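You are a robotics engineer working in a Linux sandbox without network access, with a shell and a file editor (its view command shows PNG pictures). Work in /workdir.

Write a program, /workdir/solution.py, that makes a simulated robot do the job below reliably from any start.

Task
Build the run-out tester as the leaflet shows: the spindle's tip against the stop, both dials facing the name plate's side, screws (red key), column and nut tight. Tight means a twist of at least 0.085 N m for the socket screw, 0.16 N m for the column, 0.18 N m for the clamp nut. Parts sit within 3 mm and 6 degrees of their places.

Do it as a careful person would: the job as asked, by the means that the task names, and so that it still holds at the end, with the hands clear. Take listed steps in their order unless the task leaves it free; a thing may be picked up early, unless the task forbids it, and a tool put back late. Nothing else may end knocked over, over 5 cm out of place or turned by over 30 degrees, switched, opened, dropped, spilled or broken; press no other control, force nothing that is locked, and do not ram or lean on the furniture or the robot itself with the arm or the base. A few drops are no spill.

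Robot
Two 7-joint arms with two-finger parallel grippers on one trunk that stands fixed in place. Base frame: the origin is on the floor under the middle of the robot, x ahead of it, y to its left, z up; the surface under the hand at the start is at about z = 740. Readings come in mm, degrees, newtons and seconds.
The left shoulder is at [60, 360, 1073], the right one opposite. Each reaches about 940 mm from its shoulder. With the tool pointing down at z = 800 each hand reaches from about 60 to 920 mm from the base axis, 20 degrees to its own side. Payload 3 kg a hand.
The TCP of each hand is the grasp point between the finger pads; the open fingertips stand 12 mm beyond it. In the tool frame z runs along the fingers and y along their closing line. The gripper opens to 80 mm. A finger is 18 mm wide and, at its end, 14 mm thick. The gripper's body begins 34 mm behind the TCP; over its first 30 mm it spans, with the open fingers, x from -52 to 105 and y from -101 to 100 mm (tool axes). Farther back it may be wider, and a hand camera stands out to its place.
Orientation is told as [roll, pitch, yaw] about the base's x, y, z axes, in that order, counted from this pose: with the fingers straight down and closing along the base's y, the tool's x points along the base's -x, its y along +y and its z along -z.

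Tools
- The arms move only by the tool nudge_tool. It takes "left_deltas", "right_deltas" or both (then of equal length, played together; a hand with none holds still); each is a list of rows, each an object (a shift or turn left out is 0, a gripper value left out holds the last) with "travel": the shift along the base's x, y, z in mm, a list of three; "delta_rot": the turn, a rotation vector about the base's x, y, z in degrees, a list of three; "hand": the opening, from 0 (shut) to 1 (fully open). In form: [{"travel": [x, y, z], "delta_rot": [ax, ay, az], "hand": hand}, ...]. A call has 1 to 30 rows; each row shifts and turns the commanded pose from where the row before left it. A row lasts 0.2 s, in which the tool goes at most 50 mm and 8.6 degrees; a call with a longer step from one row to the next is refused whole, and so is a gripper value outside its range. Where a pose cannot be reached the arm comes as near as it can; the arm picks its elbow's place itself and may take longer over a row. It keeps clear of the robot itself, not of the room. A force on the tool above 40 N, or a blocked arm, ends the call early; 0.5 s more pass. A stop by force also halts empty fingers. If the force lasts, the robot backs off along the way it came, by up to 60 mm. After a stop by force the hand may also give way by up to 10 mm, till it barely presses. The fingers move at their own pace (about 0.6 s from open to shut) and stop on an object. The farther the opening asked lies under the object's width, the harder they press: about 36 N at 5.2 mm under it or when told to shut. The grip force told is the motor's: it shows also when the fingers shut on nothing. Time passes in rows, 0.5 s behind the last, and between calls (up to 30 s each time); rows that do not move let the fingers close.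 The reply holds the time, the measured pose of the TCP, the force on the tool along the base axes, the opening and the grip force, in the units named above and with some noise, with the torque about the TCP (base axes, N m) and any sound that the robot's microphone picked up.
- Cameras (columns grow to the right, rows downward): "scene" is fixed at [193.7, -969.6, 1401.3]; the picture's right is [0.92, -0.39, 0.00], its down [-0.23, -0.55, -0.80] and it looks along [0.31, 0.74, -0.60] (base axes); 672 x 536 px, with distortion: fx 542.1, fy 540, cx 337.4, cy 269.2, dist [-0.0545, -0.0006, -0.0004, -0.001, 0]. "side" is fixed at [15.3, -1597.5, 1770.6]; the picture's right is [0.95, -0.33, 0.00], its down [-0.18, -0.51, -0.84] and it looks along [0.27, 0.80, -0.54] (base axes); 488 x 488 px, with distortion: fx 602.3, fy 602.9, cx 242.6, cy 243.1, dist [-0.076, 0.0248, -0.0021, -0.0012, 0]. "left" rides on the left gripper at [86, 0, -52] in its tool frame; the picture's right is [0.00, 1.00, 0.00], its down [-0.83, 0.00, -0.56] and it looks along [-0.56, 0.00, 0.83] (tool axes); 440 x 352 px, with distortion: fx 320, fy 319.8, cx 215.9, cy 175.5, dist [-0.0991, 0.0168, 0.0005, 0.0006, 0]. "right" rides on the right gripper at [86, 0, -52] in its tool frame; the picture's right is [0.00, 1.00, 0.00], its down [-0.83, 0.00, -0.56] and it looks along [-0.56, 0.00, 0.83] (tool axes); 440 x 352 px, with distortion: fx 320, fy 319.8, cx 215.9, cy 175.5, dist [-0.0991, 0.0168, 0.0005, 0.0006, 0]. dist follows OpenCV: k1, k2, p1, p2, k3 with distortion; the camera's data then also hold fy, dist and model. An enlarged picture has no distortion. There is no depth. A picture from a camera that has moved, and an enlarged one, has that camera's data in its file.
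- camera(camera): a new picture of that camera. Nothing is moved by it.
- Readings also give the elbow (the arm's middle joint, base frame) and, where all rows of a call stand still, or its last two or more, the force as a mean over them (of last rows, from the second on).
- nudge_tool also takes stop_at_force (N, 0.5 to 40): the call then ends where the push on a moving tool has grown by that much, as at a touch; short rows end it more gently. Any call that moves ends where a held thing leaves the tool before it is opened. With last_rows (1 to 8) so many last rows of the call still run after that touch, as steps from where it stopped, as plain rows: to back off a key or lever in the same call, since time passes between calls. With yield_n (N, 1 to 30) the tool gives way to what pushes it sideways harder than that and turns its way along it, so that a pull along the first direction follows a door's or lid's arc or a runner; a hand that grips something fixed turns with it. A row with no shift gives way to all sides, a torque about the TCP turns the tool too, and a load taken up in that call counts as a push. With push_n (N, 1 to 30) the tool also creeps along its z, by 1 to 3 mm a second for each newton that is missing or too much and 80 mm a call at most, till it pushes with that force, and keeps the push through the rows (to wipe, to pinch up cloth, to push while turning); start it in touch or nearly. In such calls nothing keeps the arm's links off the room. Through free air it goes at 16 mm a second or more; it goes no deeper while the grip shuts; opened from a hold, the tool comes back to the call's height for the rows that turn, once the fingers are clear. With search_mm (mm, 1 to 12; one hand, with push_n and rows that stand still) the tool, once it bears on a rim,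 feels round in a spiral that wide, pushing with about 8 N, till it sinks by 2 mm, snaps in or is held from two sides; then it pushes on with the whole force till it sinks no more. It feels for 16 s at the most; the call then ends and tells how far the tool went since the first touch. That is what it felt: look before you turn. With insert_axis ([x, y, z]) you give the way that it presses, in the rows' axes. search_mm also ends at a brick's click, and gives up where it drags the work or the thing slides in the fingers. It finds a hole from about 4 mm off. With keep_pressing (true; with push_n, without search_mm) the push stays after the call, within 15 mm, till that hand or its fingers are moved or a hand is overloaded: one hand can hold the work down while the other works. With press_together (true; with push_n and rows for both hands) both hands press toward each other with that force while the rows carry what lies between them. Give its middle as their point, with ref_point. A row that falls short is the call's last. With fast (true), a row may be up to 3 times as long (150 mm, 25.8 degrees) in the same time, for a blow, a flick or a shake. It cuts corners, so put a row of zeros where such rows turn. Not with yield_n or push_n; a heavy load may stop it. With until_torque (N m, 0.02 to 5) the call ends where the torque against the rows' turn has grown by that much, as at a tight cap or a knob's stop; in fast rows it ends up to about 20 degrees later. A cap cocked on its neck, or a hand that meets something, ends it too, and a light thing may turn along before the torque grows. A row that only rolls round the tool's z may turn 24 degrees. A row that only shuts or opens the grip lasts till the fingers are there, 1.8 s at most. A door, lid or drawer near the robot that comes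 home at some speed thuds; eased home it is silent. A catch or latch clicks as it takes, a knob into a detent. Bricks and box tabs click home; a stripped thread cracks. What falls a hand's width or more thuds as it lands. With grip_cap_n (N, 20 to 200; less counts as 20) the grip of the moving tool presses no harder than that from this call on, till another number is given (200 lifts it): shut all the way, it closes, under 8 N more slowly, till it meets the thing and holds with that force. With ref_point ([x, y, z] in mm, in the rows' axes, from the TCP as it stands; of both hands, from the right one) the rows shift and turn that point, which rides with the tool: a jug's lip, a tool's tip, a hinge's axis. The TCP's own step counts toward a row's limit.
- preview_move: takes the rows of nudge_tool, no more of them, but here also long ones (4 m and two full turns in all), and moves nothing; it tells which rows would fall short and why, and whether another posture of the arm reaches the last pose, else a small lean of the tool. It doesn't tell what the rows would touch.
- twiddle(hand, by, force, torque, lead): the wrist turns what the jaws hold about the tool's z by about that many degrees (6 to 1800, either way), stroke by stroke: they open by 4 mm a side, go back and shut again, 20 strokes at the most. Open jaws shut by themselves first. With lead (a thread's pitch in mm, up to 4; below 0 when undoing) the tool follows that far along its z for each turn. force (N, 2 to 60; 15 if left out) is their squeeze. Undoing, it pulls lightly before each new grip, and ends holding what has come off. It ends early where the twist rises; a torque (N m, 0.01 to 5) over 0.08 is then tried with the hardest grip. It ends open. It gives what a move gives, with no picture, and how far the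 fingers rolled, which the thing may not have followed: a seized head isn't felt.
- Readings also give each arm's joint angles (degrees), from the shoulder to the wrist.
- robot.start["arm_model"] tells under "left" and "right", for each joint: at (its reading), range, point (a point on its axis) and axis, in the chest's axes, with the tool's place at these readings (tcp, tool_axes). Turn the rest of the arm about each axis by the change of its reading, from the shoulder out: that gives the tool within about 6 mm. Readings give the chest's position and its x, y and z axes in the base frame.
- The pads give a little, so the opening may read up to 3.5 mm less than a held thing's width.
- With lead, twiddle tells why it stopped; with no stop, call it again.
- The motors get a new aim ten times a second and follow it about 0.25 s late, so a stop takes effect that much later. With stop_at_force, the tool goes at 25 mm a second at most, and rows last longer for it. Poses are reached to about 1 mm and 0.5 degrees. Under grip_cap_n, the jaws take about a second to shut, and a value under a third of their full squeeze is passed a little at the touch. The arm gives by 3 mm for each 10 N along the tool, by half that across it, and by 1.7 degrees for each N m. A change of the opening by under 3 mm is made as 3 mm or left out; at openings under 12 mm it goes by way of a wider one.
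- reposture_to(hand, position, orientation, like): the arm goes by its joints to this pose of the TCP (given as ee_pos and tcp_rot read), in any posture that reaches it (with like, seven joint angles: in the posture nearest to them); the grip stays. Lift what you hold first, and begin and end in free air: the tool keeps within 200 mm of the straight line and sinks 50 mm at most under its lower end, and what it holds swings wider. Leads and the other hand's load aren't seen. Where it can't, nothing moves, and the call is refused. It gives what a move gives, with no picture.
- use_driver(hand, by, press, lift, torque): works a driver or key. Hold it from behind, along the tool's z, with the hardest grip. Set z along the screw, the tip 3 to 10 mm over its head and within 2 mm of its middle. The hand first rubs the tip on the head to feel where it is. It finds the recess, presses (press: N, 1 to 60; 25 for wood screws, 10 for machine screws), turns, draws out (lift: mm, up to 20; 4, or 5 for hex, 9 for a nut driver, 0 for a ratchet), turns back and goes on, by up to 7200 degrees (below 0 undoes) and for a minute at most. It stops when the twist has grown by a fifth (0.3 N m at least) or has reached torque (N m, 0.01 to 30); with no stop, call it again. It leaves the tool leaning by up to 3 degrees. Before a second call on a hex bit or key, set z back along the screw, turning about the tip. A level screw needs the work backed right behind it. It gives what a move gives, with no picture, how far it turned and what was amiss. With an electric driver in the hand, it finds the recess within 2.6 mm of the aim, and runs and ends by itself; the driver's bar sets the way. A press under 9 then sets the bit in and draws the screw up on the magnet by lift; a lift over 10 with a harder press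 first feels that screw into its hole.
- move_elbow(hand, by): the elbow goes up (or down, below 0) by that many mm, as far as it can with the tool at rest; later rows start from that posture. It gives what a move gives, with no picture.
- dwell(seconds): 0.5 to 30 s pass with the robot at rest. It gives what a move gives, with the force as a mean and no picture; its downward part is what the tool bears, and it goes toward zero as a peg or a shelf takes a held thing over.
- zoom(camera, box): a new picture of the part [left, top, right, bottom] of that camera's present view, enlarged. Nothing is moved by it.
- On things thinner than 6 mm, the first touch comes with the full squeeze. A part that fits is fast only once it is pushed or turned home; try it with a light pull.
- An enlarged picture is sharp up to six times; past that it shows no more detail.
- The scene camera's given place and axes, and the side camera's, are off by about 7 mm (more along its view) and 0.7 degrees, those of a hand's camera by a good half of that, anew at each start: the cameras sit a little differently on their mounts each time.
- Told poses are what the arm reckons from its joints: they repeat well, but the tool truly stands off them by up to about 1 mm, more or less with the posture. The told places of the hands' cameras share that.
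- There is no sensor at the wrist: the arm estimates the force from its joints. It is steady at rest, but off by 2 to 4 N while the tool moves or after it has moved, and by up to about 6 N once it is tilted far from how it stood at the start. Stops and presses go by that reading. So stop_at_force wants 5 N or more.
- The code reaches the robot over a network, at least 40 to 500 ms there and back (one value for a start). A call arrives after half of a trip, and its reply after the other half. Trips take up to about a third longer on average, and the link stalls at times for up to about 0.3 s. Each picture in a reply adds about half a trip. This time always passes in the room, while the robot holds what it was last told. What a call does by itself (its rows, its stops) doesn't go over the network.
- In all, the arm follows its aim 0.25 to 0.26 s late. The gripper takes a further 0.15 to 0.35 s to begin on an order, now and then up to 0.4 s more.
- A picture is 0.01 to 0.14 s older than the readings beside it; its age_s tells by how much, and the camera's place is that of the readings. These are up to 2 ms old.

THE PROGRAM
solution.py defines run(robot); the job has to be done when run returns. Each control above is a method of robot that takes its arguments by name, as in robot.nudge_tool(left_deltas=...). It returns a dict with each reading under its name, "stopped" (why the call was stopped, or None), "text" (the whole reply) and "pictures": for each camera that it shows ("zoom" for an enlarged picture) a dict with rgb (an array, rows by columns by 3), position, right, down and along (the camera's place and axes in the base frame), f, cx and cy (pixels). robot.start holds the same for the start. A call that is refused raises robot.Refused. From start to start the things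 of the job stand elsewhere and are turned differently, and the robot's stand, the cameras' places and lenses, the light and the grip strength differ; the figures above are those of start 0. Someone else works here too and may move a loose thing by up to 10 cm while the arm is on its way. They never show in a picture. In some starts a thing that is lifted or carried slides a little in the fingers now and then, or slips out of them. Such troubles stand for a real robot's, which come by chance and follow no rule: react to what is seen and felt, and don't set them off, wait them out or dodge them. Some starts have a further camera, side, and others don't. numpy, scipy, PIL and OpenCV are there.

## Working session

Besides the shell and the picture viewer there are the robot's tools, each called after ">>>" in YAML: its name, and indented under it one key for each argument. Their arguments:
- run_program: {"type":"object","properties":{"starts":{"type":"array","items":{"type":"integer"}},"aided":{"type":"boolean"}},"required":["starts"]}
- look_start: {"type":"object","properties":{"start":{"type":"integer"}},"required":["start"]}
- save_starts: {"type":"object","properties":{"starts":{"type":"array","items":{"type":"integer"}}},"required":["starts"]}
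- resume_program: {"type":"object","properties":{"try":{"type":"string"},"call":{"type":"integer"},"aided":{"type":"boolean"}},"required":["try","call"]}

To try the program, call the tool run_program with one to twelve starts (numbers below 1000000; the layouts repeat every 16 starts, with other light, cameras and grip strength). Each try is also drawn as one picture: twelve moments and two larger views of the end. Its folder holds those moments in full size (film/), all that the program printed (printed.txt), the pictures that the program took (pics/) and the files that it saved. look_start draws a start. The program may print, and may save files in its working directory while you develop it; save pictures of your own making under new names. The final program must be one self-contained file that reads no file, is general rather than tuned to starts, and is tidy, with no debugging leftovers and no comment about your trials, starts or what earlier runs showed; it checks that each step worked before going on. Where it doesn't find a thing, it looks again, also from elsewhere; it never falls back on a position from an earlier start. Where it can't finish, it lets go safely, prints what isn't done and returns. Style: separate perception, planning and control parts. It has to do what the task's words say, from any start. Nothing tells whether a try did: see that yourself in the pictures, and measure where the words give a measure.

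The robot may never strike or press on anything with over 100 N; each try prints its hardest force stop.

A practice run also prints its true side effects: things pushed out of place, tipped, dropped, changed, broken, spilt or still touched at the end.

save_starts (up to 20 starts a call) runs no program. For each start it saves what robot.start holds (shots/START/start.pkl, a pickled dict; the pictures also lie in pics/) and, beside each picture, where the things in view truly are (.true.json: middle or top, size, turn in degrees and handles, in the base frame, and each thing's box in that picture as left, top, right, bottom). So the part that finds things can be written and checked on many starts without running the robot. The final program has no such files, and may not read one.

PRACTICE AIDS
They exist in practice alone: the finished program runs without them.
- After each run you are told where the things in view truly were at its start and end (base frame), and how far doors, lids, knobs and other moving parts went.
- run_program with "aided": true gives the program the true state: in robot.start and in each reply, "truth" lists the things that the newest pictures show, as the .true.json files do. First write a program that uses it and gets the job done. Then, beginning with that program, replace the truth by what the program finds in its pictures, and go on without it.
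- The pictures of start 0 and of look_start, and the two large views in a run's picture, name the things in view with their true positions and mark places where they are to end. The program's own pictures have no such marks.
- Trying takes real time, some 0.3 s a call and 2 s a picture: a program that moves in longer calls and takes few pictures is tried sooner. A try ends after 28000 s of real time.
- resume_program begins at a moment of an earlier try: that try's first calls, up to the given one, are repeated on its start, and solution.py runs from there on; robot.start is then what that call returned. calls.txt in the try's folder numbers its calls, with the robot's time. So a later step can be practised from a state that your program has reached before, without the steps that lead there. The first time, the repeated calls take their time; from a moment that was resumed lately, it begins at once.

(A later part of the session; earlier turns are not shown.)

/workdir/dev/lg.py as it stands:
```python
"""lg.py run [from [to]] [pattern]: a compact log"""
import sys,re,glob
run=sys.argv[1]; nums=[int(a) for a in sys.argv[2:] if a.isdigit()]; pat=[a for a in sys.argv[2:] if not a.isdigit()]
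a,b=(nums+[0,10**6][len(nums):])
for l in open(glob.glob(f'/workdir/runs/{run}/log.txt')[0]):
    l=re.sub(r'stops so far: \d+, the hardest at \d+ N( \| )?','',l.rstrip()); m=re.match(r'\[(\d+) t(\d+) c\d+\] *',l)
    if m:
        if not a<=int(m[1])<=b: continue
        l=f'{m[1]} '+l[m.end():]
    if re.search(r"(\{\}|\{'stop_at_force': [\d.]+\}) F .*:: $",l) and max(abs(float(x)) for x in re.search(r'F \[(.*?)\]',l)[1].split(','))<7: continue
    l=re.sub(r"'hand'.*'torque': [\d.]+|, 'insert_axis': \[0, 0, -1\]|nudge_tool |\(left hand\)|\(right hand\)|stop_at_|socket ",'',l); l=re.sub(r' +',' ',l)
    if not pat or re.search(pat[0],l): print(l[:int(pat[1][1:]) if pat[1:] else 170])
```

```bash
cd /workdir && for s in 84 85 90 91; do echo "## $s"; python dev/lg.py 038_start$s '^\d+ (stroke|height|strokes|===== finish c|! turn)' x100 | sed 's/stroke //; s/False/-/; s/True/STOP/; s/\.0//g; s/ w .*//' | tr '\n' ';' | sed 's/=====/\n=====/g'; echo; done
```

```text
## 84
315 height 1.35 0.60;508 height 1.22 0.49;660 
===== finish column 42min;660 strokes left 105 None;667 height 5.2 0.50;674 10 0.16 38 STOP Tz 0.29 0.26 F [0, -0, 2];678 20 0.26 105 - Tz 0.17 0.15 F [4, 4, 1];682 20 0.26 105 - Tz 0.24 0.23 F [6, -0, -1];686 3 0.18 39 STOP Tz 0.24 0.26 F [1, 0, 2];691 height 5.32 0.45;691 ! turn_down the column did not get tight;694 
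===== finish column 43min;694 strokes left 105 None;699 height 4.33 0.46;706 10 0.16 105 - Tz 0.12 0.15 F [3, -1, 1];710 10 0.16 105 - Tz 0.14 0.12 F [3, 2, 2];714 10 0.16 105 - Tz 0.18 0.15 F [4, 0, 1];718 10 0.16 20 STOP Tz 0.17 0.15 F [1, 1, 2];722 20 0.26 105 - Tz -02 06 F [3, 1, 2];726 20 0.26 105 - Tz 0.25 0.24 F [4, -1, 1];730 3 0.18 40 - Tz 0.22 0.21 F [2, 6, 0];734 10 0.16 49 STOP Tz 0.17 0.18 F [-1, -1, 1];738 20 0.26 36 STOP Tz 0.28 0.29 F [0, 1, 2];742 20 0.26 105 - Tz 0.31 0.35 F [3, 0, 2];746 3 0.18 40 - Tz 0.15 0.16 F [1, 0, 1];750 10 0.16 105 - Tz 0.22 0.14 F [3, 1, 3];754 10 0.16 105 - Tz 0.27 0.29 F [4, 1, 2];758 10 0.16 23 STOP Tz 07 0.23 F [-2, 0, 1];762 20 0.26 18 STOP Tz 09 0.11 F [1, -3, 1];766 20 0.26 12 STOP Tz 02 0.18 F [0, 0, 0];770 3 0.18 0 STOP Tz -05 0.1 F [3, 1, 1];775 height 1.25 0.48;915 
===== finish clamp nut 54min;925 strokes left 120 [398.3, 32.4, 828.2] z[-0.15, 0.98, -0.14] yaw99;930 height 8.23 0.69;937 10 0.18 120 - Tz 0.23 0.2 F [0, -1, 2];941 10 0.18 79 STOP Tz 0.35 0.32 F [-0, 1, 1];945 4 0.29 80 STOP Tz 0.28 0.31 F [1, 1, 1];949 4 0.29 120 - Tz 0.24 0.22 F [5, 2, 2];953 3 0.2 40 - Tz 0.23 0.23 F [0, 2, 1];957 10 0.18 57 STOP Tz 0.21 0.22 F [1, -0, 3];961 4 0.29 120 - Tz 04 01 F [4, 2, 1];965 4 0.29 120 - Tz 0.13 0.15 F [4, 0, 0];969 3 0.2 16 STOP Tz 0.23 0.25 F [0, -1, 0];974 height 5.65 0.66;974 ! turn_down the clamp nut did not get tight;980 
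===== finish clamp nut 60min;988 strokes left 105 [398.4, 31.9, 829.7] z[-0.15, 0.94, -0.31] yaw-81;993 height 5.71 0.65;1000 10 0.18 105 - Tz 0.25 0.23 F [2, 0, -2];1004 10 0.18 88 STOP Tz 0.22 0.26 F [-0, 1, 2];1008 4 0.29 105 - Tz 0.35 0.35 F [4, 0, 1];1012 4 0.29 105 - Tz 08 06 F [5, 2, 1];1016 3 0.2 40 - Tz 0.1 0.1 F [-1, 5, 1];1020 10 0.18 105 - Tz 0.13 0.17 F [2, 2, -0];1024 10 0.18 105 - Tz 0.29 0.3 F [0, 2, 2];1028 10 0.18 101 STOP Tz 0.25 0.25 F [0, 1, 1];1032 4 0.29 105 - Tz 0.12 0.11 F [3, 1, 1];1036 4 0.29 66 STOP Tz 0.35 0.35 F [1, 1, 1];1040 3 0.2 17 STOP Tz 0.27 0.3 F [0, 1, 1];1045 height 28 0.63;
## 85
367 height 0.84 0.51;434 height 1.33 0.54;588 
===== finish column 39min;589 strokes left 112.5 None;594 height 6.39 0.38;601 10 0.16 113 - Tz 01 0 F [-5, 2, 1];605 10 0.16 113 - Tz -0.11 -09 F [-3, 2, -1];609 10 0.16 113 - Tz -07 -07 F [-3, 2, 1];613 10 0.16 113 - Tz 01 07 F [-2, 3, -1];617 10 0.16 113 - Tz -04 -01 F [0, 0, -2];621 10 0.16 113 - Tz -01 01 F [-2, 3, -1];625 10 0.16 101 STOP Tz 0.1 09 F [-0, 0, -2];629 20 0.26 113 - Tz 04 06 F [0, 4, 0];633 20 0.26 113 - Tz -0.17 -0.14 F [-2, 4, 0];637 3 0.18 40 - Tz 02 04 F [-4, 4, 1];641 10 0.16 113 - Tz -0.1 -07 F [-2, 6, -1];645 10 0.16 113 - Tz 08 06 F [-1, 5, 0];649 10 0.16 113 - Tz 0 -03 F [-2, 3, -1];653 10 0.16 28 STOP Tz -0.19 0 F [0, -0, -1];657 20 0.26 13 STOP Tz 04 03 F [-1, 1, -0];661 20 0.26 36 STOP Tz -04 0 F [0, -0, -0];665 3 0.18 9 STOP Tz -0.15 -0.1 F [-0, 1, -2];670 height 11 0.43;984 
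===== finish clamp nut 64min;991 strokes right 67.5 [370.2, 97.1, 833] z[0.67, 0.41, -0.62] yaw31;996 height 8.23 0.58;1003 10 0.18 67 - Tz -08 -05 F [0, -4, 1];1007 10 0.18 68 - Tz -07 -04 F [2, -4, 1];1011 10 0.18 45 STOP Tz 02 05 F [1, -2, 1];1015 4 0.29 68 - Tz -0.11 -0.11 F [2, -5, 0];1019 4 0.29 68 - Tz -02 -03 F [1, -6, -1];1023 3 0.2 40 - Tz -05 06 F [1, -3, 0];1027 10 0.18 68 - Tz 0 -02 F [1, -6, 2];1031 10 0.18 68 - Tz 06 03 F [2, -4, -0];1035 10 0.18 68 - Tz 06 04 F [1, -5, 2];1039 10 0.18 68 - Tz -03 -0.14 F [2, -3, 1];1043 10 0.18 68 - Tz -07 -06 F [-0, -4, -0];1047 10 0.18 67 - Tz -08 -0.13 F [1, -4, 1];1051 10 0.18 68 - Tz -0.14 -09 F [2, -5, 1];1055 10 0.18 28 STOP Tz -07 -0.1 F [1, -1, 0];1059 4 0.29 68 - Tz 03 -05 F [4, -4, 1];1063 4 0.29 67 - Tz 0.16 04 F [1, -4, 2];1067 3 0.2 40 - Tz -01 -0.11 F [3, -2, 0];1071 10 0.18 68 - Tz 05 03 F [1, -6, -1];1075 10 0.18 68 - Tz -0.17 -0.1 F [2, -4, 1];1079 10 0.18 67 - Tz -0.13 -0.1 F [2, -5, 0];1083 10 0.18 21 STOP Tz -0.11 -0.11 F [1, -1, 1];1087 4 0.29 67 - Tz -0.22 -0.2 F [3, -5, 1];1091 4 0.29 67 - Tz 06 07 F [2, -6, 1];1095 3 0.2 40 - Tz -02 -01 F [5, -1, 1];1099 10 0.18 67 - Tz -07 -07 F [-1, -4, 2];1103 10 0.18 67 - Tz 01 -07 F [-3, -5, 3];1107 10 0.18 67 - Tz 06 02 F [-0, -2, 0];1111 10 0.18 67 - Tz -04 -02 F [-2, -4, 2];1115 10 0.18 68 - Tz -08 -03 F [0, -4, 1];1119 10 0.18 67 - Tz -01 -01 F [2, -4, 0];1123 10 0.18 67 - Tz 06 04 F [3, -5, 1];1127 10 0.18 23 STOP Tz 01 03 F [3, -1, -0];1131 4 0.29 68 - Tz -03 -05 F [2, -5, 1];1135 4 0.29 67 - Tz -07 -0.1 F [2, -3, 3];1139 3 0.2 34 STOP Tz -09 08 F [2, -1, 0];1144 height 0.69 0.57;
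## 90
277 height 1.27 0.49;366 height 0 0.47;572 
===== finish column 43min;573 strokes right 105 None;578 height 6.87 0.42;585 10 0.16 105 - Tz -01 -02 F [0, 0, 0];589 10 0.16 105 - Tz -01 03 F [-2, -2, 2];593 10 0.16 94 STOP Tz -0.1 -0.1 F [0, 0, 2];597 20 0.26 105 - Tz 03 05 F [-3, -2, 1];601 20 0.26 105 - Tz -06 0 F [-0, -1, 0];605 3 0.18 40 - Tz 0.1 06 F [-2, -2, 1];609 10 0.16 16 STOP Tz 0 -03 F [0, 1, 1];613 20 0.26 105 - Tz -05 -01 F [-2, -2, 2];617 20 0.26 105 - Tz 09 06 F [-2, -3, 2];621 3 0.18 40 - Tz -05 0 F [-1, -3, 2];625 10 0.16 105 - Tz -02 -01 F [-1, -4, 2];629 10 0.16 105 - Tz -02 -02 F [-1, -3, 1];633 10 0.16 105 - Tz 0 04 F [-2, -4, 1];637 10 0.16 105 - Tz 09 0.12 F [-4, -5, 2];641 10 0.16 105 - Tz 04 -01 F [-2, -2, 2];645 10 0.16 19 STOP Tz -02 06 F [-1, 0, 1];649 20 0.26 20 STOP Tz -0.1 0.12 F [0, 1, 0];653 20 0.26 5 STOP Tz 0.13 06 F [-1, 1, -0];657 3 0.18 5 STOP Tz -0.14 05 F [1, 2, -1];662 height 1.27 0.49;803 
===== finish clamp nut 63min;812 strokes right 112.5 [476.7, 3.9, 823.7] z[-0.18, -0.87, -0.47] yaw79;817 height 82 0.63;824 10 0.18 112 - Tz -04 -03 F [1, 1, 2];828 10 0.18 113 - Tz -06 -05 F [-0, 1, 1];832 10 0.18 113 - Tz -05 -05 F [-0, -1, 1];836 10 0.18 113 - Tz 02 0 F [-0, 1, 1];840 10 0.18 112 - Tz -0.11 -0.1 F [2, 1, 1];844 10 0.18 113 - Tz 03 -01 F [0, 0, 2];848 10 0.18 113 - Tz -08 -05 F [1, 0, 2];852 10 0.18 113 - Tz -02 -01 F [-0, 0, 0];856 10 0.18 113 - Tz -01 -03 F [0, 2, 2];860 10 0.18 113 - Tz -04 -04 F [-2, 2, 2];864 10 0.18 113 - Tz 01 -01 F [-0, 1, 1];868 10 0.18 113 - Tz 01 01 F [0, 1, 1];872 10 0.18 22 STOP Tz -04 -05 F [-0, 1, 1];876 4 0.29 113 - Tz -02 -01 F [0, 3, 1];880 4 0.29 113 - Tz -07 -05 F [-0, 2, 2];884 3 0.2 40 - Tz 04 02 F [0, 2, 2];888 10 0.18 113 - Tz 04 03 F [0, 2, -1];892 10 0.18 113 - Tz -02 03 F [-0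, 1, 0];896 10 0.18 113 - Tz 02 -01 F [-1, 0, -1];900 10 0.18 106 STOP Tz -0.16 -07 F [-1, 1, 1];904 4 0.29 13 STOP Tz -0.13 02 F [-1, 2, 1];908 4 0.29 2 STOP Tz -0.32 -0.1 F [1, 1, 1];912 3 0.2 0 STOP Tz -0.21 0 F [1, 1, -0];917 height 0.72 0.62;
## 91
426 height 0.87 0.53;494 height 0.9 0.43;730 
===== finish column 55min;731 strokes right 112.5 None;736 height 6.68 0.48;743 10 0.16 113 - Tz 0 06 F [-1, -2, 2];747 10 0.16 11 STOP Tz -02 -04 F [1, 0, 1];751 20 0.26 113 - Tz 01 -06 F [2, 1, -3];755 20 0.26 112 - Tz -06 0 F [1, 2, -2];759 3 0.18 19 STOP Tz 07 06 F [1, 1, 1];764 height 5.43 0.47;764 ! turn_down the column did not get tight;767 
===== finish column 57min;767 strokes right 105 None;772 height 5.22 0.47;779 10 0.16 105 - Tz 04 06 F [1, 1, 1];783 10 0.16 22 STOP Tz -05 -04 F [2, 1, -0];787 20 0.26 105 - Tz -02 0 F [-0, 1, 1];791 20 0.26 105 - Tz 01 04 F [2, 1, 1];795 3 0.18 36 STOP Tz 06 04 F [1, 1, 1];800 height 3.98 0.46;800 ! turn_down the column did not get tight;813 
===== finish column 59min;814 strokes right 105 None;819 height 1.99 0.46;826 10 0.16 105 - Tz 0 01 F [4, 3, 0];830 10 0.16 73 STOP Tz 0.11 0.12 F [1, 2, 1];834 20 0.26 105 - Tz -06 05 F [4, 4, -1];838 20 0.26 105 - Tz -05 01 F [4, 3, 1];842 3 0.18 40 - Tz -06 -08 F [5, 3, 0];846 10 0.16 43 STOP Tz 05 03 F [1, 3, 0];850 20 0.26 105 - Tz 0 0 F [5, 4, 1];854 20 0.26 79 STOP Tz -04 08 F [2, -1, 2];858 3 0.18 3 STOP Tz -0.12 01 F [1, 1, 0];863 height 0.96 0.47;994 
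===== finish clamp nut 70min;1002 strokes right 112.5 [495.4, 82.6, 823.3] z[-0.42, -0.78, -0.47] yaw62;1007 height 7.78 0.66;1014 10 0.18 113 - Tz 0.1 0.11 F [9, 4, 1];1018 10 0.18 42 STOP Tz 08 05 F [2, 1, 0];1022 4 0.29 113 - Tz -0.13 -0.13 F [8, 5, -0];1026 4 0.29 113 - Tz -03 -05 F [7, 4, 0];1030 3 0.2 40 - Tz -01 -03 F [4, 3, 1];1034 10 0.18 104 STOP Tz 05 07 F [2, 2, -0];1038 4 0.29 112 - Tz -01 -04 F [7, 3, 0];1042 4 0.29 113 - Tz -03 -09 F [7, 3, 1];1046 3 0.2 40 - Tz 06 -03 F [3, 4, 0];1050 10 0.18 83 STOP Tz 0.16 0.19 F [1, 2, 1];1054 4 0.29 113 - Tz 0.11 08 F [5, 1, 1];1058 4 0.29 113 - Tz 02 01 F [7, 2, -0];1062 3 0.2 40 - Tz 06 04 F [4, 4, 1];1066 10 0.18 66 STOP Tz 01 04 F [1, 1, 0];1070 4 0.29 112 - Tz -01 -02 F [8, 4, -0];1074 4 0.29 113 - Tz -02 -04 F [7, 3, 0];1078 3 0.2 40 - Tz 07 0 F [3, 4, -0];1082 10 0.18 113 - Tz 09 07 F [7, 3, 0];1086 10 0.18 113 - Tz 07 04 F [7, 4, 0];1090 10 0.18 113 - Tz -03 -05 F [8, 5, 0];1094 10 0.18 113 - Tz 07 09 F [7, 4, -0];1098 10 0.18 26 STOP Tz 05 02 F [1, 2, 1];1102 4 0.29 113 - Tz 0.1 02 F [4, 3, 0];1106 4 0.29 50 STOP Tz -07 07 F [2, 1, 0];1110 3 0.2 1 STOP Tz -0.14 01 F [1, 2, 1];1115 height 0.71 0.63;
```

```bash
cd /workdir && cat src/70_control.py src/75_motion.py
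```

```text
# ======================================================================================
# Control: the two arms
# ======================================================================================

SIDES = ("left", "right")


class Arm:
    """One arm: its last readings, the pose that it was last told, and the part that it holds."""

    def __init__(self, side, start):
        self.side, self.sign = side, 1 if side == "left" else -1
        chest = pose(start["chest position"], np.array(start["chest axes"], float).T)
        self.chain = Chain(start["arm_model"][side], chest)
        self.load = self.hold = self.first_hold = self.pinch = None
        self.read(start)
        self.aim = self.T
        self.camera = Camera(apply(inverse(self.T), start["pictures"][side]["position"]))

    def read(self, reply):
        get = lambda name: np.array(reply[f"{self.side}_{name}"], float)
        self.T = pose(get("ee_pos"), Rotation.from_euler("xyz", get("tcp_rot"), degrees=True).as_matrix() @ DOWN)
        self.joints, self.force, self.torque = get("joint angles"), get("contact_force"), get("wrist_torque")
        self.width = float(get("grip_width"))
        if self.load:
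            self.load.T = self.T @ self.hold

    def holds(self, part, T=None, anew=True):
        """Notes which part the hand holds, if any, and where that is; anew unless it is the same hold, better seen."""
        self.load = part
        if part:
            part.T, self.hold = T, inverse(self.T) @ T
            self.first_hold = self.hold if anew else self.first_hold

    @property
    def grasp(self):
        return Grasp(inverse(self.hold), self.pinch, 0, True)

    @property
    def hand(self):
        return Thing(hand_kind(round(self.width)), self.T)


def rows_of(poses):
    """The rows that lead through poses. The robot takes shifts in tenths of a millimetre."""
    travels = np.diff([(T[:3, 3] - poses[0][:3, 3]).round(1) for T in poses], axis=0).round(1)
    return [{"travel": travel.tolist(), "delta_rot": rotvec(b[:3, :3] @ a[:3, :3].T).round(4).tolist()}
            for travel, a, b in zip(travels, poses, poses[1:])]


class Rig:
    """The robot's controls, with the arms' state kept up to date."""

    def __init__(self, robot):
        self.robot = robot
        self.arms = [Arm(side, robot.start) for side in SIDES]

    def other(self, arm):
        return self.arms[arm is self.arms[0]]

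    def call(self, tool, **arguments):
        try:
            reply = getattr(self.robot, tool)(**arguments)
        except self.robot.Refused as refusal:
            raise Refusal(f"{tool} was refused: {refusal}") from refusal
        if "left_ee_pos" in reply:
            for arm in self.arms:
                arm.read(reply)
        return reply

    def work(self, tool, arm, **arguments):
        """Calls a control that moves an arm by itself."""
        reply = self.call(tool, hand=arm.side, **arguments)
        arm.aim = arm.T
        return reply

    def swing(self, arm, T, posture):
        """Turns the joints evenly to a pose, and to the posture there that is nearest to the one given."""
        angles = Rotation.from_matrix(T[:3, :3] @ DOWN).as_euler("xyz", degrees=True)
        reply = self.work("reposture_to", arm, position=T[:3, 3].tolist(), orientation=angles.tolist(), like=posture.tolist())
        if reply["stopped"] or gap(arm.T, T)[0] > 6:
            raise Failure(f"the {arm.side} arm did not arrive ({reply['stopped']})")
        arm.aim = T

    def play(self, arm, path, opening=None, **options):
        """Sends poses as rows, 30 a call; returns the last reply, which may tell of a stop."""
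        for first in range(0, len(path), 30):
            poses = [arm.aim] + path[first:first + 30]
            rows = rows_of(poses)
            if opening is not None:
                rows[0]["hand"] = float(np.clip(opening / FULL_OPENING, 0, 1))
            arm.aim = poses[-1]
            reply = self.call("nudge_tool", **{arm.side + "_deltas": rows}, **options)
            astray = opening is None and (np.array(gap(arm.aim, arm.T)) > (2.5, 1.2)).any() and np.linalg.norm(arm.force) < 6
            if "on the row's line" in reply["text"]:
                arm.aim = min((T for a, b in zip(poses, poses[1:]) for T in [a] + glide(a, b, step=0.2, turn_step=0.5)),
                              key=lambda T: sum(gap(T, arm.T)))
            elif reply["stopped"] or astray or "push_n" in options:
                arm.aim = arm.T
            if reply["stopped"]:
                break
        return reply

    def grip(self, arm, opening):
        return self.play(arm, [arm.aim], opening)

    def allows(self, arm, path):
        """Whether the robot itself finds a path in reach."""
        poses = [arm.aim] + path[::-1][::len(path) // 30 + 1][::-1]
        return "every row is in reach" in self.call("preview_move", **{arm.side + "_deltas": rows_of(poses)})["text"]
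# ======================================================================================
# Control: moves through the room
# ======================================================================================

BERTH = 14.0        # the room that a travelling hand keeps round itself
CRUISE_Z = 812.0    # it stays above this height, and so above any lying part that has not been seen
LEVELS = (0, 830, 865, 900, 935, 970, 1020, 1070)      # the heights at which it may swing across


def swing_stops(poses):
    """The numbers of the poses that a swing is sent to: the robot takes it in one go only if it is fairly straight."""
    points = np.array(poses)[:, :3, 3]
    stray = np.linalg.norm(points - np.linspace(points[0], points[-1], len(points)), axis=1).max()
    sink = points[[0, -1], 2].min() - points[:, 2].min()
    return [len(poses) - 1] if stray < 170 and sink < 35 else [len(poses) // 2, len(poses) - 1]


class Mover:
    """Takes the hands from pose to pose without touching anything."""

    def __init__(self, rig, world):
        self.rig, self.world = rig, world

    def room(self, arm, *but):
        """The room that everything but its own load leaves an arm."""
        other = self.rig.other(arm)
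        things = [thing for thing in self.world.things(arm.load, *but) if thing.kind.colour != SOFT]
        return Room(things + self.world.unseen() + [other.hand], other.chain.links(other.joints))

    @staticmethod
    def clearance(room, arm, T):
        free = room.around(hand_shape(arm.width), T, BERTH)
        return min(free, room.around(arm.load.shape, T @ arm.hold, BERTH)) if arm.load else free

    def outsets(self, arm, room):
        """Poses and postures to set out from: the arm's own, and then those a clear step to the side."""
        yield arm.aim, arm.joints
        free = min(self.clearance(room, arm, arm.aim) - 1, 3.0)
        for length, yaw in itertools.product((45, 90), range(0, 360, 45)):
            path = glide(arm.aim, shifted(arm.aim, length * (turn(Z, yaw) @ X + 0.3 * Z)), 8)
            q = arm.chain.trace(arm.joints, path[::-3][::-1])
            if q is not None and all(self.clearance(room, arm, T) >= free for T in path):
                yield path[-1], q

    def routes(self, arm, room, outset, joints, goal, like):
        """Clear routes, the lowest first: the poses that lead up, and the postures and poses of the swing from there."""
        chain = arm.chain
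        link_room = min(room.around_links(chain.links(joints)) - 1, 0)
        ends = [(T, min(self.clearance(room, arm, T) - 1, 3.0)) for T in (outset, goal)]
        corners = np.vstack([hand_shape(arm.width).corners] + ([apply(arm.hold, arm.load.shape.corners)] if arm.load else []))

        def clear(T):
            away = [np.linalg.norm(T[:2, 3] - end[:2, 3]) + gap(T, end)[1] for end, _ in ends]
            needed = min([BERTH] + [free + 0.25 * distance for distance, (_, free) in zip(away, ends)])
            return (min(away) < 40 or apply(T, corners)[:, 2].min() > CRUISE_Z) and self.clearance(room, arm, T) >= needed

        def way_up(T, q, free, level):
            """The pose and the posture at a level over an end. A load is lifted away from the bench's edge."""
            ways = [Z + 0.7 * X] if arm.load and T is outset and self.world.near_edge(T[:3, 3]) else []
            outward = unit((T[:3, 3] - chain.shoulder) * (1, 1, 0))
            for way in ways + [Z, Z + 0.6 * outward] + [Z - 1.5 * T[:3, 2]] * int(T[2, 2] < 0.2):
                path = glide(T, shifted(T, way * max(level - T[2, 3], 0) / way[2]), 16)
                top = chain.trace(q, [T] + path[::-3][::-1])
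                if top is not None and all(self.clearance(room, arm, P) >= free for P in path):
                    return path[-1], top
            return None

        for level in LEVELS:
            if level and level < min(outset[2, 3], goal[2, 3]) + 10:
                continue
            tops = [way_up(T, q, free, level) for (T, free), q in zip(ends, (joints, like))]
            if all(tops):
                (start, first), (end, last) = tops
                postures = np.linspace(first, last, 2 + int(np.max(np.abs(last - first) / (1.5, 1.5, 2, 2, 5, 5, 7))))
                poses = chain.forward(postures)[0]
                if all(map(clear, poses)) and all(room.around_links(chain.links(q)) > link_room for q in postures[::-4]):
                    yield (outset, start), postures, [*poses[:-1], end]

    def travel(self, arm, goal, like=None, then=None):
        """Goes to a pose, in a posture much like the one given; makes sure that the pose then is in reach from there."""
        room = self.room(arm)
        if room.around_links(arm.chain.links(arm.joints)) < 0:
            self.straighten(arm)
        like = room.posture(arm.chain, goal) if like is None else like
        if like is None:
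            raise Failure("a pose is out of reach")
        outsets = itertools.islice(self.outsets(arm, room), 9)
        route = next((route for outset in outsets for route in self.routes(arm, room, *outset, goal, like)), None)
        if route is None:
            raise Failure("no clear way was found")
        way_up, postures, poses = route
        for T in way_up:
            self.go_straight(arm, T)
        for first, stop in itertools.pairwise([0] + swing_stops(poses)):
            try:
                self.rig.swing(arm, poses[stop], postures[stop])
            except Refusal:
                self.follow(arm, poses[first + 1:stop + 1])
        self.go_straight(arm, goal)
        if then is not None and not self.rig.allows(arm, glide(arm.aim, then)):
            raise Failure("the last stretch is out of reach")

    def follow(self, arm, poses):
        """Goes through some poses in straight stretches."""
        path = [T for A, B in itertools.pairwise([arm.aim, *poses]) for T in glide(A, B, 40.0)]
        if self.rig.play(arm, path)["stopped"] or gap(arm.T, poses[-1])[0] > 6:
            raise Failure(f"the {arm.side} arm did not arrive")

    def go_straight(self, arm, goal):
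        if max(gap(arm.aim, goal)) > 0.5:
            self.follow(arm, [goal])

    def slide(self, arm, goal, step=15.0, force=None):
        """Goes straight to a pose, step mm a row, or till it meets that force; tells whether it got there."""
        options = {"stop_at_force": force} if force else {}
        return not self.rig.play(arm, glide(arm.aim, goal, step=step), **options)["stopped"]

    def settle(self, arm, goal):
        """Comes down to a pose, and on the way makes up for what the arm stands off its aim."""
        for rise in (3, 0):
            lag = arm.aim @ inverse(arm.T)
            self.slide(arm, shifted(lag @ goal, rise * Z), 6.0)

    def straighten(self, arm):
        """Brings an elbow back up that has drifted to the side, as it does in long turns of the tool."""
        if abs(arm.joints[2]) > 30:
            self.rig.work("move_elbow", arm, by=150)

    def rise(self, arm):
        """Lifts the hand straight up till it and its load are clear of everything."""
        room = self.room(arm)
        heights = [z for z in range(20, 160, 10) if self.clearance(room, arm, shifted(arm.aim, z * Z)) > 10]
        return self.slide(arm, shifted(arm.aim, (heights[0] if heights else 60) * Z), 12.0)

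    def get_clear(self, arm):
        """Lifts a hand out from among the things, if it is there."""
        if self.clearance(self.room(arm), arm, arm.T) < 4:
            arm.aim = arm.T
            self.rise(arm)

    def park(self, arm):
        """Takes an arm up and out of the other's way; where the other hems it in, that goes first."""
        try:
            self.retire(arm)
        except Failure:
            self.retire(self.rig.other(arm))
            self.retire(arm)

    def retire(self, arm):
        posture = np.array([-20, -45, 0, 130, 0, 95, np.clip(arm.joints[6], -135, 45)])
        if np.abs(arm.joints - posture)[:6].max() > 15:
            self.travel(arm, arm.chain.forward(posture[None])[0][0], posture)
```

```bash
cd /workdir && python dev/lg.py 038_start86 549 640 x260| grep -v "refit" | head -50; grep -n "reposture_to" runs/038_start86/log.txt | grep -i "stopped" | cut -c1-700
```

```text
16:[53 t110 c55]     reposture_to l 0 {} F [-1.1, -1.6, 1.1] Tz -0.04 w 0.0 z 864.7 yaw -20 :: heard: thud | stopped (left hand): the held thing left the tool; 
```

View /workdir/runs/038_start86/film.png

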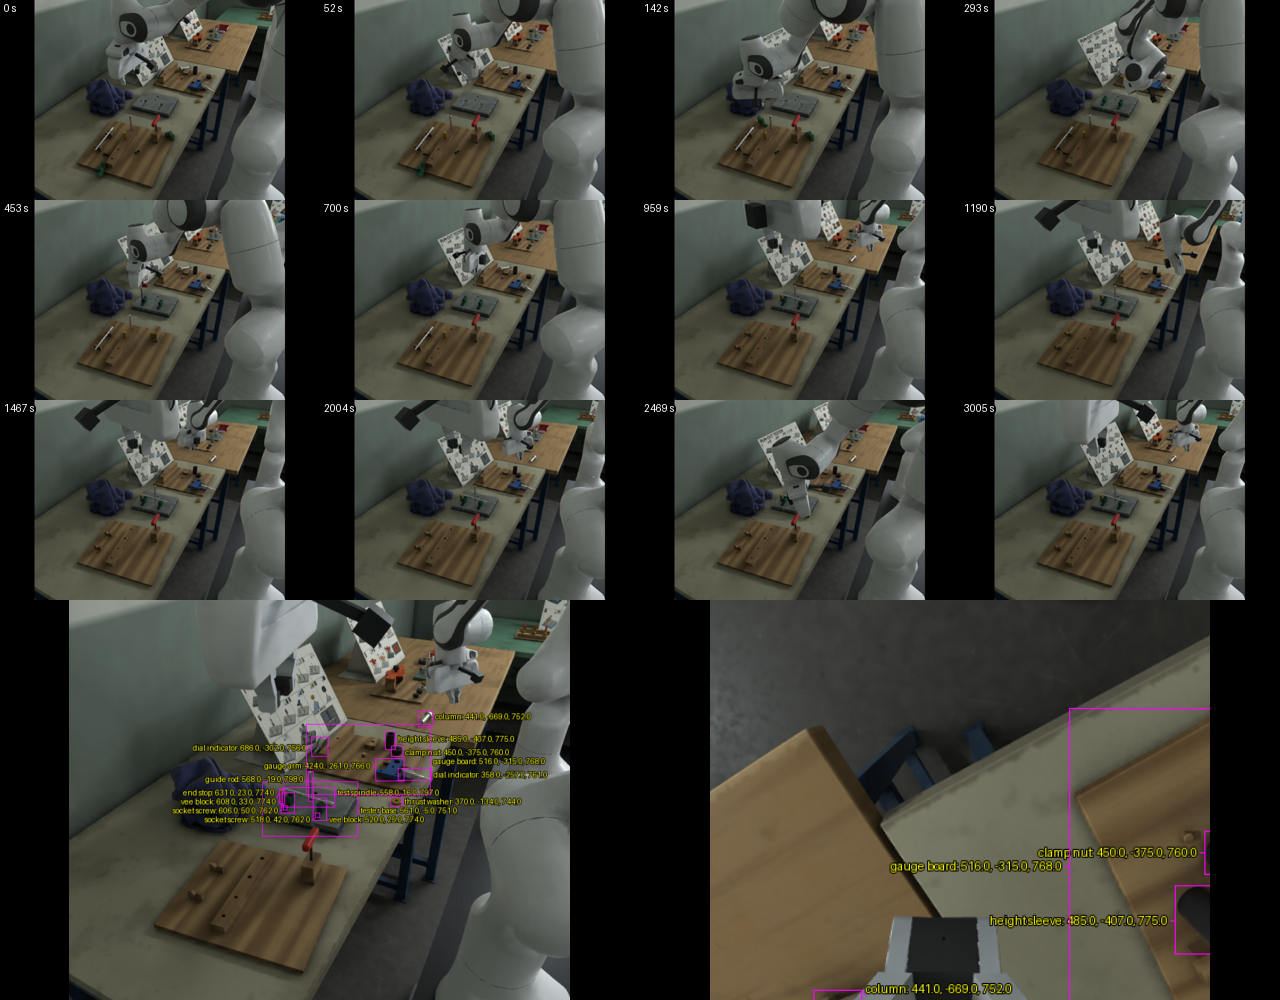

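```bash
cd /workdir && python dev/lg.py 038_start86 549 640 . x260| grep -v "refit" | head -40; python dev/lg.py 038_start86 1480 1833 . x200| grep -v "refit\|confirm" | head -40
```

```text
549 shows spindle True 0.46
549 ===== finish spindle 32min
549 pusher ('left', '[476.6, 9.6, 799.6] z[-0.0, 0.0, -1.0] yaw-175')
559 ===== put column 32min
565 confirm column True 1.07 None [562.5, -434.6, 761.6] z[-0.54, -0.83, -0.08] yaw154
565 plan column 8.1 r w18 o30 lean16 c0.7 G[10.0, 0.0, 48.0] | l w18 o30 lean0 c0.0 G[0.0, 0.0, 74.0] | HO lean52 [420. -90. 860.]
569 sight 1.14 [-0.7 -0.3 -0.6] 0.4
572 r 1 {} F [0.7, -0.6, 7.4] Tz -0.34 w 16.5 z 773.0 yaw 57 ::
572 gripped w 16.5 missed [0.3 0.1 3. ] F [ 0.7 -0.6 7.4]
574 in_hand 0.23 [0.0, -0.0, -0.0] [0. 0. 0.]
576 r 3 {} F [1.2, 0.1, -2.2] Tz -0.41 w 0.0 z 857.4 yaw 57 :: stopped in row 2 : the held thing left the tool;
576 ! follow the right arm did not arrive
576 ! travel the right arm did not arrive
576 ! put the right arm did not arrive
576 ===== put column 33min
581 confirm column False 0.23 None [566.0, -434.3, 758.6] z[-0.54, -0.84, -0.08] yaw-50
592 confirm column False 0.35 None [288.8, -406.0, 754.0] z[-0.01, -1.0, -0.01] yaw-1
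597 confirm column False 0.35 [ 301. -502. 758.] False
599 ! alarm the vee board is not where it was
602 confirm column False 0.35 [ 307. -458. 758.] False
609 confirm column False 0.35 [ 714. -524. 758.] False
620 confirm column False 0.35 [ 312. -544. 758.] False
625 confirm column False 0.35 [ 306. -302. 758.] False
630 confirm column False 0.35 [645. -67. 758.] False
1495 ! put the column was not found
1498 shows guide rod True 0.65
1501 shows end stop True 0.70
1504 shows spindle False 0.29
1507 shows spindle False 0.25
1510 shows spindle False 0.21
1510 shows spindle False 0.21
1510 ===== put spindle 76min
1833 end MB 570 grip 35.0 base [560.7, -4.7, 762.0] z[0.0, -0.0, 1.0] yaw-175
```

```bash
cd /workdir && cat src/55_world.py && sed -n 1,140p src/60_grasps.py
```

```text
# ======================================================================================
# Planning: what is on the bench, and the room that it leaves
# ======================================================================================

class Failure(Exception):
    """A step did not work."""


class Refusal(Failure):
    """The robot would not make a move."""


def over(fixture, points):
    """Which points lie over the base or a board."""
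    half = (98, 73) if fixture.kind is BASE else (133, 153)
    return (np.abs(apply(inverse(fixture.T), points)[..., :2]) < half).all(axis=-1)


class World:
    """The things on the bench, as far as they are known."""

    def __init__(self):
        self.base = Thing(BASE)
        self.boards, self.scenery = [], []
        self.parts = [Thing(kind) for kind in PARTS for _ in range(kind.count)]
        self.built = []

    @property
    def fixtures(self):
        return [self.base] + self.boards + self.scenery

    def known(self, *but):
        return [part for part in self.parts if part.T is not None and part not in but]

    def things(self, *but):
        return [thing for thing in self.fixtures + self.parts if thing.T is not None and thing not in but]

    def loose(self, kind=None):
        return [part for part in self.parts if part not in self.built and kind in (None, part.kind)]

    def holders(self, kind):
        return [board.T @ T for board in self.boards for holder, T in HOLDERS.get(kind, ()) if board.kind is holder]

    def in_holder(self, part):
        return any((np.array(unlike(part.kind, part.T, T)) < (4.5, 4)).all() for T in self.holders(part.kind))

    def unseen(self):
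        """Stand-ins, in their holders, for the parts whose place is not known."""
        return [Thing(part.kind, T) for part in self.parts if part.T is None for T in self.holders(part.kind)]

    def move(self, fixture, T):
        """Gives a fixture a new pose; what is built on the base, or lies on a board, goes with it."""
        riders = self.built if fixture is self.base else \
            [part for part in self.known(*self.built) if over(fixture, part.centre) and part.centre[2] < BOARD_Z + 58]
        for part in riders:
            part.T = T @ inverse(fixture.T) @ part.T
        fixture.T = T

    @property
    def front(self):
        """The x at which the boards begin, a little way in from the bench's edge."""
        return min(apply(board.T, board.shape.corners)[:, 0].min() for board in self.boards)

    def near_edge(self, point):
        return point[0] < self.front + 70

    def on_bench(self, points):
        """Which points lie near the boards or the base, and not before the bench's edge."""
        near = [thing.shape.distance(apply(inverse(thing.T), points)) < 170 for thing in self.boards + [self.base]]
        return np.any(near, axis=0) & (points[:, 0] > self.front - 60)

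    def set_down(self, part):
        """Corrects the lean and the height of a part that all but rests on a board or the bench."""
        level = pose(part.centre, at_rest(part.kind, part.T[:3, :3])) @ pose(-part.shape.centre)
        if gap(level, part.T)[1] < max(3.5, 120 / part.shape.radius):
            part.T = level
        corners = apply(part.T, part.shape.corners)
        height = (corners[:, 2] - self.floor(corners)).min()
        if -3 < height < 1.2:
            part.T = shifted(part.T, -height * Z)

    def floor(self, points):
        """The height of the bench, the board or the base under each point."""
        return np.select([over(fixture, points) for fixture in [self.base] + self.boards], [BASE_Z, BOARD_Z, BOARD_Z], TABLE_Z)


class Room:
    """The free room among some things, and beside the links of an arm."""

    def __init__(self, things, links=np.zeros((0, 3))):
        self.links = links
        self.items = [(thing.shape, inverse(thing.T), apply(thing.T, thing.shape.skin)) for thing in things]
        self.lows = np.array([skin.min(0) for *_, skin in self.items]).reshape(-1, 3)
        self.highs = np.array([skin.max(0) for *_, skin in self.items]).reshape(-1, 3)

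    def near(self, low, high):
        return [self.items[i] for i in np.flatnonzero(((self.lows < high) & (self.highs > low)).all(axis=1))]

    def around(self, shape, T, most=15.0):
        """How far a shape at a pose is from everything, up to most; below 0 it collides."""
        corners, back = apply(T, shape.corners), inverse(T)
        low, high = corners.min(0) - most, corners.max(0) + most
        least = min(most, corners[:, 2].min() - TABLE_Z)
        if len(self.links):
            least = min(least, shape.distance(apply(back, self.links)).min() - LINK_RADIUS)
        for other, other_back, skin in self.near(low, high):
            if least < -1:
                break
            skin = skin[((skin > low) & (skin < high)).all(axis=1)]
            least = min(least, other.distance(apply(other_back, corners)).min(),
                        shape.distance(apply(back, skin)).min() if len(skin) else most)
        return least

    def around_links(self, links, most=15.0):
        """The same for the links of an arm, which also have to keep off the trunk."""
        reach = LINK_RADIUS + most
        gaps = [reach, links[:, 2].min() - TABLE_Z, np.hypot(*links.T[:2]).min() - TRUNK_RADIUS]
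        for other, back, skin in self.near(links.min(0) - reach, links.max(0) + reach):
            close = links[other.distance(apply(back, links)) < reach]
            if len(close):
                gaps.append(np.linalg.norm(skin[::4, None] - close, axis=2).min() if other.radius < 200 else
                            other.distance(apply(back, close)).min())
        if len(self.links):
            gaps.append(np.linalg.norm(links[:, None] - self.links, axis=2).min() - LINK_RADIUS)
        return min(gaps) - LINK_RADIUS

    def hides(self, point, eye):
        low, high = np.minimum(point, eye), np.maximum(point, eye)
        return any(shape.hides(apply(back, [point]), apply(back, eye), 1.0)[0] for shape, back, _ in self.near(low, high))

    def posture(self, chain, T):
        """The easiest posture that reaches a pose with its links clear, or None."""
        return next((q for q in chain.postures(T) if self.around_links(chain.links(q)) > 12), None)


def lying_on(part, others):
    """Those of the others that lifting the part would lift or tip."""
    def hit(other):
        room = Room([other])
        now = room.around(part.shape, shifted(part.T, 3 * Z))
        return min(room.around(part.shape, shifted(part.T, rise * Z)) for rise in (7, 12, 20, 35)) < min(now, -1.0) \
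            or now < -2.5

    return [other for other in others if other.centre[2] > part.centre[2] - 8 and hit(other)]


def at_rest(kind, R):
    """The rotation nearest to R in which a part can lie."""
    down, bottoms = -R[2], kind.shape.bottoms
    if kind.round:
        bottoms = np.column_stack([np.outer(np.hypot(*bottoms.T[:2]), unit(down[:2] + 1e-9)), bottoms[:, 2]])
    return aligning(R @ bottoms[np.argmax(bottoms @ down)], -Z) @ R


def resting_places(world, part, level, lift, count=20):
    """Poses of a part, turned as level, so far over spots on a board or between the two that have free room round them."""
    body = (part.shape.skin - part.shape.centre) @ level.T
    plan_view = thinned(body * (1, 1, 0), 5)
    things = world.things(part) + world.unseen()
    skins = np.vstack([apply(thing.T, thing.shape.skin) for thing in things])
    right, left = sorted(board.centre[1] for board in world.boards)
    on_boards = [apply(board.T, (x, y, 0)) for board in world.boards for x in range(-105, 106, 15) for y in range(-120, 121, 15)]
    between = [(x, y, TABLE_Z) for x in range(400, 680, 15) for y in np.arange(right, left, 15)]
    rated = []
    for spots in (np.array(on_boards), np.array(between)):
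        empty = [thing.shape.distance(apply(inverse(thing.T), spots + 5 * Z)) > 3 for thing in things]
        spots = spots[np.all(empty, axis=0) & (spots[:, 0] > max(400, world.front + 70))]
        if len(spots):
            clutter = cKDTree(skins[skins[:, 2] > spots[0, 2] - 3, :2])
            away = np.linalg.norm(spots - part.centre, axis=1)
            for yaw in (0, 45, -45, 90, -90):
                outline = plan_view @ turn(Z, yaw).T
                free = clutter.query((spots[:, None] + outline)[..., :2], distance_upper_bound=45)[0].min(axis=1).clip(0, 45)
                rated += [(away[i] / 25 - free[i], spots[i], yaw) for i in np.flatnonzero((free > 8) & (away > 40))]
    chosen = []
    for _, spot, yaw in sorted(rated, key=lambda entry: entry[0]):
        if len(chosen) < count and all(np.linalg.norm(spot - other) > 40 or yaw != turned for other, turned in chosen):
            chosen.append((spot, yaw))
    return [pose(spot + (lift - body[:, 2].min()) * Z, turn(Z, yaw) @ level) @ pose(-part.shape.centre) for spot, yaw in chosen]
# ======================================================================================
# Planning: how a part is taken, handed over and put in
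# ======================================================================================

STAND_OFF = 45.0            # the straight way into and out of a grasp
FINGER_GAPS = ((6.0, 0.0), (3.5, 0.5), (2.0, 1.3))      # between each open finger and the part, with its cost
PAD_SPOTS = ((0, 3, 0.0), (0, 6, 0.2), (0, 8, 0.6), (0, 9.5, 1.2), (4.5, 7.5, 1.0), (-4.5, 7.5, 1.0))
HAND_OVER_COST = 3.5
AWKWARD = 7.0               # the cost of laying a part aside above which rougher grasps are weighed too
LIFT = 2.0                  # a part that is laid down is planned that far over the floor, and then felt down
HOVER = 10.0                # how far a part hangs over the first touch while it is looked at


def along_axis(width, *stations):
    """Pinches across a round part, for (place on its axis, cost) pairs."""
    return [((0, 0, z), Y, width, cost) for z, cost in stations]


# Where a part can be pinched: (point, closing line, width, cost).
PINCHES = {
    VEE: [((0, -2, 19), X, 14, 0), ((0, -26, 4.7), X, 14, 1.2), ((0, 0, 24), Y, 30, 0.4), ((0, -11.5, 5), Y, 53, 1.5),
          ((0, 10, 17), Z, 34, 1.2), ((0, -10, 17), Z, 34, 1.2), ((0, -28, 4.7), Z, 9.4, 1.5)],
    SCREW: along_axis(9.9, (19, 0), (20, 0.3)) + along_axis(5.7, (5, 0.2), (3, 0.4)) + [((0, 0, 11), Z, 22, 1.5)],
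    KEY: [((0, 0, KEY_HANDLE), Y, 15, 0), ((0, 0, 70), Y, 5.2, 2), ((0, 0, 70), X, 5.2, 2)],
    ROD: along_axis(8, (86, 0), (70, 0.2), (50, 0.3)),
    STOP: along_axis(12, (41, 0), (28, 0.3)) + along_axis(8, (4, 1)),
    SPINDLE: along_axis(8, *((z, abs(z - 78) / 50) for z in range(36, 101, 8))) + along_axis(11.8, (127, 0.8)),
    COLUMN: along_axis(18, (62, 0), (66, 0.3), (70, 1), (48, 0.1), (35, 0), (24, 0)) + along_axis(28.6, (6, 1))
    + along_axis(7.6, (84, 2.5)),
    SLEEVE: along_axis(28, (42, 0), (45, 0.3), (25, 0), (11, 0.2)) + [((0, 0, 25), Z, 50, 1.2)],
    ARM: [((0, y, 6), X, 32, abs(y + 30) / 40) for y in (-48, -34, -17, 0)]
    + [((x, -70, 6), Y, 20, 1.5) for x in (-27, 27)] + [((0, y, 6), Z, 12, 1) for y in (-70, -48, -17)],
    WASHER: along_axis(28, (4, 0)) + [((8, 0, 4), Z, 8, 0.6)],
    NUT: along_axis(32.4, (12.5, 0), (15, 0.3)) + along_axis(20, (2.5, 1)) + [((0, 0, 10), Z, 20, 0.8)],
    DIAL: [((0, 0, z), Y, 18.2, 0) for z in (2, 9)] + [((0, 0, 0), turn(Y, a) @ X, 41, 0.3 + abs(a) / 60) for a in (0, 25, -25, 50, -50)]
    + [((0, 0, -37), turn(Z, a) @ X, 8, 0.9) for a in range(0, 180, 15)],
}


@dataclass(eq=False)
class Grasp:
    """A way to hold a part: T is the tool's pose in the part's frame. A family differs only in the way of approach."""
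    T: np.ndarray
    width: float
    cost: float
    rough: bool = False
    family: tuple = ()

    @property
    def coaxial(self):
        return self.T[2, 2] < -0.9985 and np.hypot(*self.T[:2, 3]) < 2.5


@lru_cache(maxsize=None)
def grasps(kind):
    """The grasps that a kind's pinches allow, from all sides."""
    found = []
    for point, closing, width, cost in PINCHES[kind]:
        angles = range(0, 360, 15) if not kind.round or point[0] else (0,) if closing is Z else range(0, 181, 15)
        for angle, side in itertools.product(angles, (1, -1)):
            approach = turn(closing, angle) @ frame(closing, -Z)[:, 0]
            R = frame(approach, np.cross(side * closing, approach))
            found += [Grasp(pose(point - R @ (x, 0, z), R), width, cost + extra + 0.15 * (angle % 90 != 0),
                            family=(point, width, x, z)) for x, z, extra in PAD_SPOTS]
    return found


def rough_grasps(part, square, heights):
    """Grasps from above in which the part may turn as the jaws shut: good enough to lift it out of a corner.

    Their yaws count from square; the fingertips go down to these shares of the part's height."""
    found, skin, radius = [], apply(part.T, part.shape.skin), part.shape.radius
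    bulk = apply(part.T, part.shape.spots[0].mean(0))
    offsets = np.arange(-radius - 3, radius + 4, 1.5 if radius < 15 else 6)
    for yaw, pitch, offset, height in itertools.product(range(0, 360, 15), (0, 15, -15, 30, -30), offsets, heights):
        R = tool_rotation(square + yaw, pitch)
        T = pose(part.centre + offset * unit(R[:, 0] * (1, 1, 0)), R)
        T[2, 3] += skin[:, 2].min() + 0.5 + height * np.ptp(skin[:, 2]) - apply(T, hand_shape(10).corners)[:, 2].min()
        between = apply(inverse(T), skin)
        between = between[(np.abs(between[:, 0]) < 9.5) & (between[:, 2] < 12.5)]
        inner = between[(np.abs(between[:, 0]) < 7.5) & (between[:, 2] < 9.5)]
        if len(inner) and np.ptp(inner[:, 0]) > 4 and np.ptp(between[:, 1]) < 62:
            width = np.ptp(between[:, 1])
            wedge = np.clip(width - np.ptp(inner[:, 1]) - 1, 0, 4)
            T = T @ pose(Y * (between[:, 1].min() + between[:, 1].max()) / 2)
            lever = np.linalg.norm((T[:3, 3] - bulk)[:2])
            found.append(Grasp(inverse(part.T) @ T, np.ceil(width), 1 + (3 * lever + width) / radius + 2 * height + wedge, True))
    return found


@lru_cache(maxsize=None)
def way_is_free(kind, grasp, finger_gap):
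    """Whether the open fingers get in and out past the part itself, and only the pads touch it when they shut."""
    skin, hand = apply(inverse(grasp.T), kind.shape.skin), hand_shape(grasp.width + 2 * finger_gap)
    return (grasp.rough or hand_shape(grasp.width + 2).distance(skin).min() > 0.3) and \
        all(hand.distance(skin + d * Z).min() > 0.6 * min(finger_gap, 3.5) for d in (0, 8, 18, 30, STAND_OFF))


def same_poses(kind, T, step=15):
    """The poses that a part cannot tell from T; those of a round part include the ones with a level y axis."""
    if not kind.round:
        return kind.likenesses(T)
    level = lambda P: pose(P[:3, 3], frame(P[:3, 2], Z if abs(P[2, 2]) < 0.99 else X))
    return [level(P) @ spin(Z, angle) for P in kind.likenesses(T) for angle in range(0, 360, step)]


@dataclass(eq=False)
class Contact:
    """An arm's tool at a part, with the opening at which it comes or goes and its posture."""
    arm: object
    grasp: Grasp
    part_pose: np.ndarray
    opening: float
    posture: np.ndarray
    cost: float

    @property
    def T(self):
        return self.part_pose @ self.grasp.T


@dataclass
class Plan:
    """Take, give and receive (None without a hand-over), and put."""
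    cost: float
    take: Contact
    put: Contact
    give: Contact = None
    receive: Contact = None


@dataclass
class Push:
    """An arm's shut fingers come in, and then go by run_up to the tool pose T."""
    cost: float
    arm: object
    posture: np.ndarray
    T: np.ndarray
    run_up: np.ndarray
```

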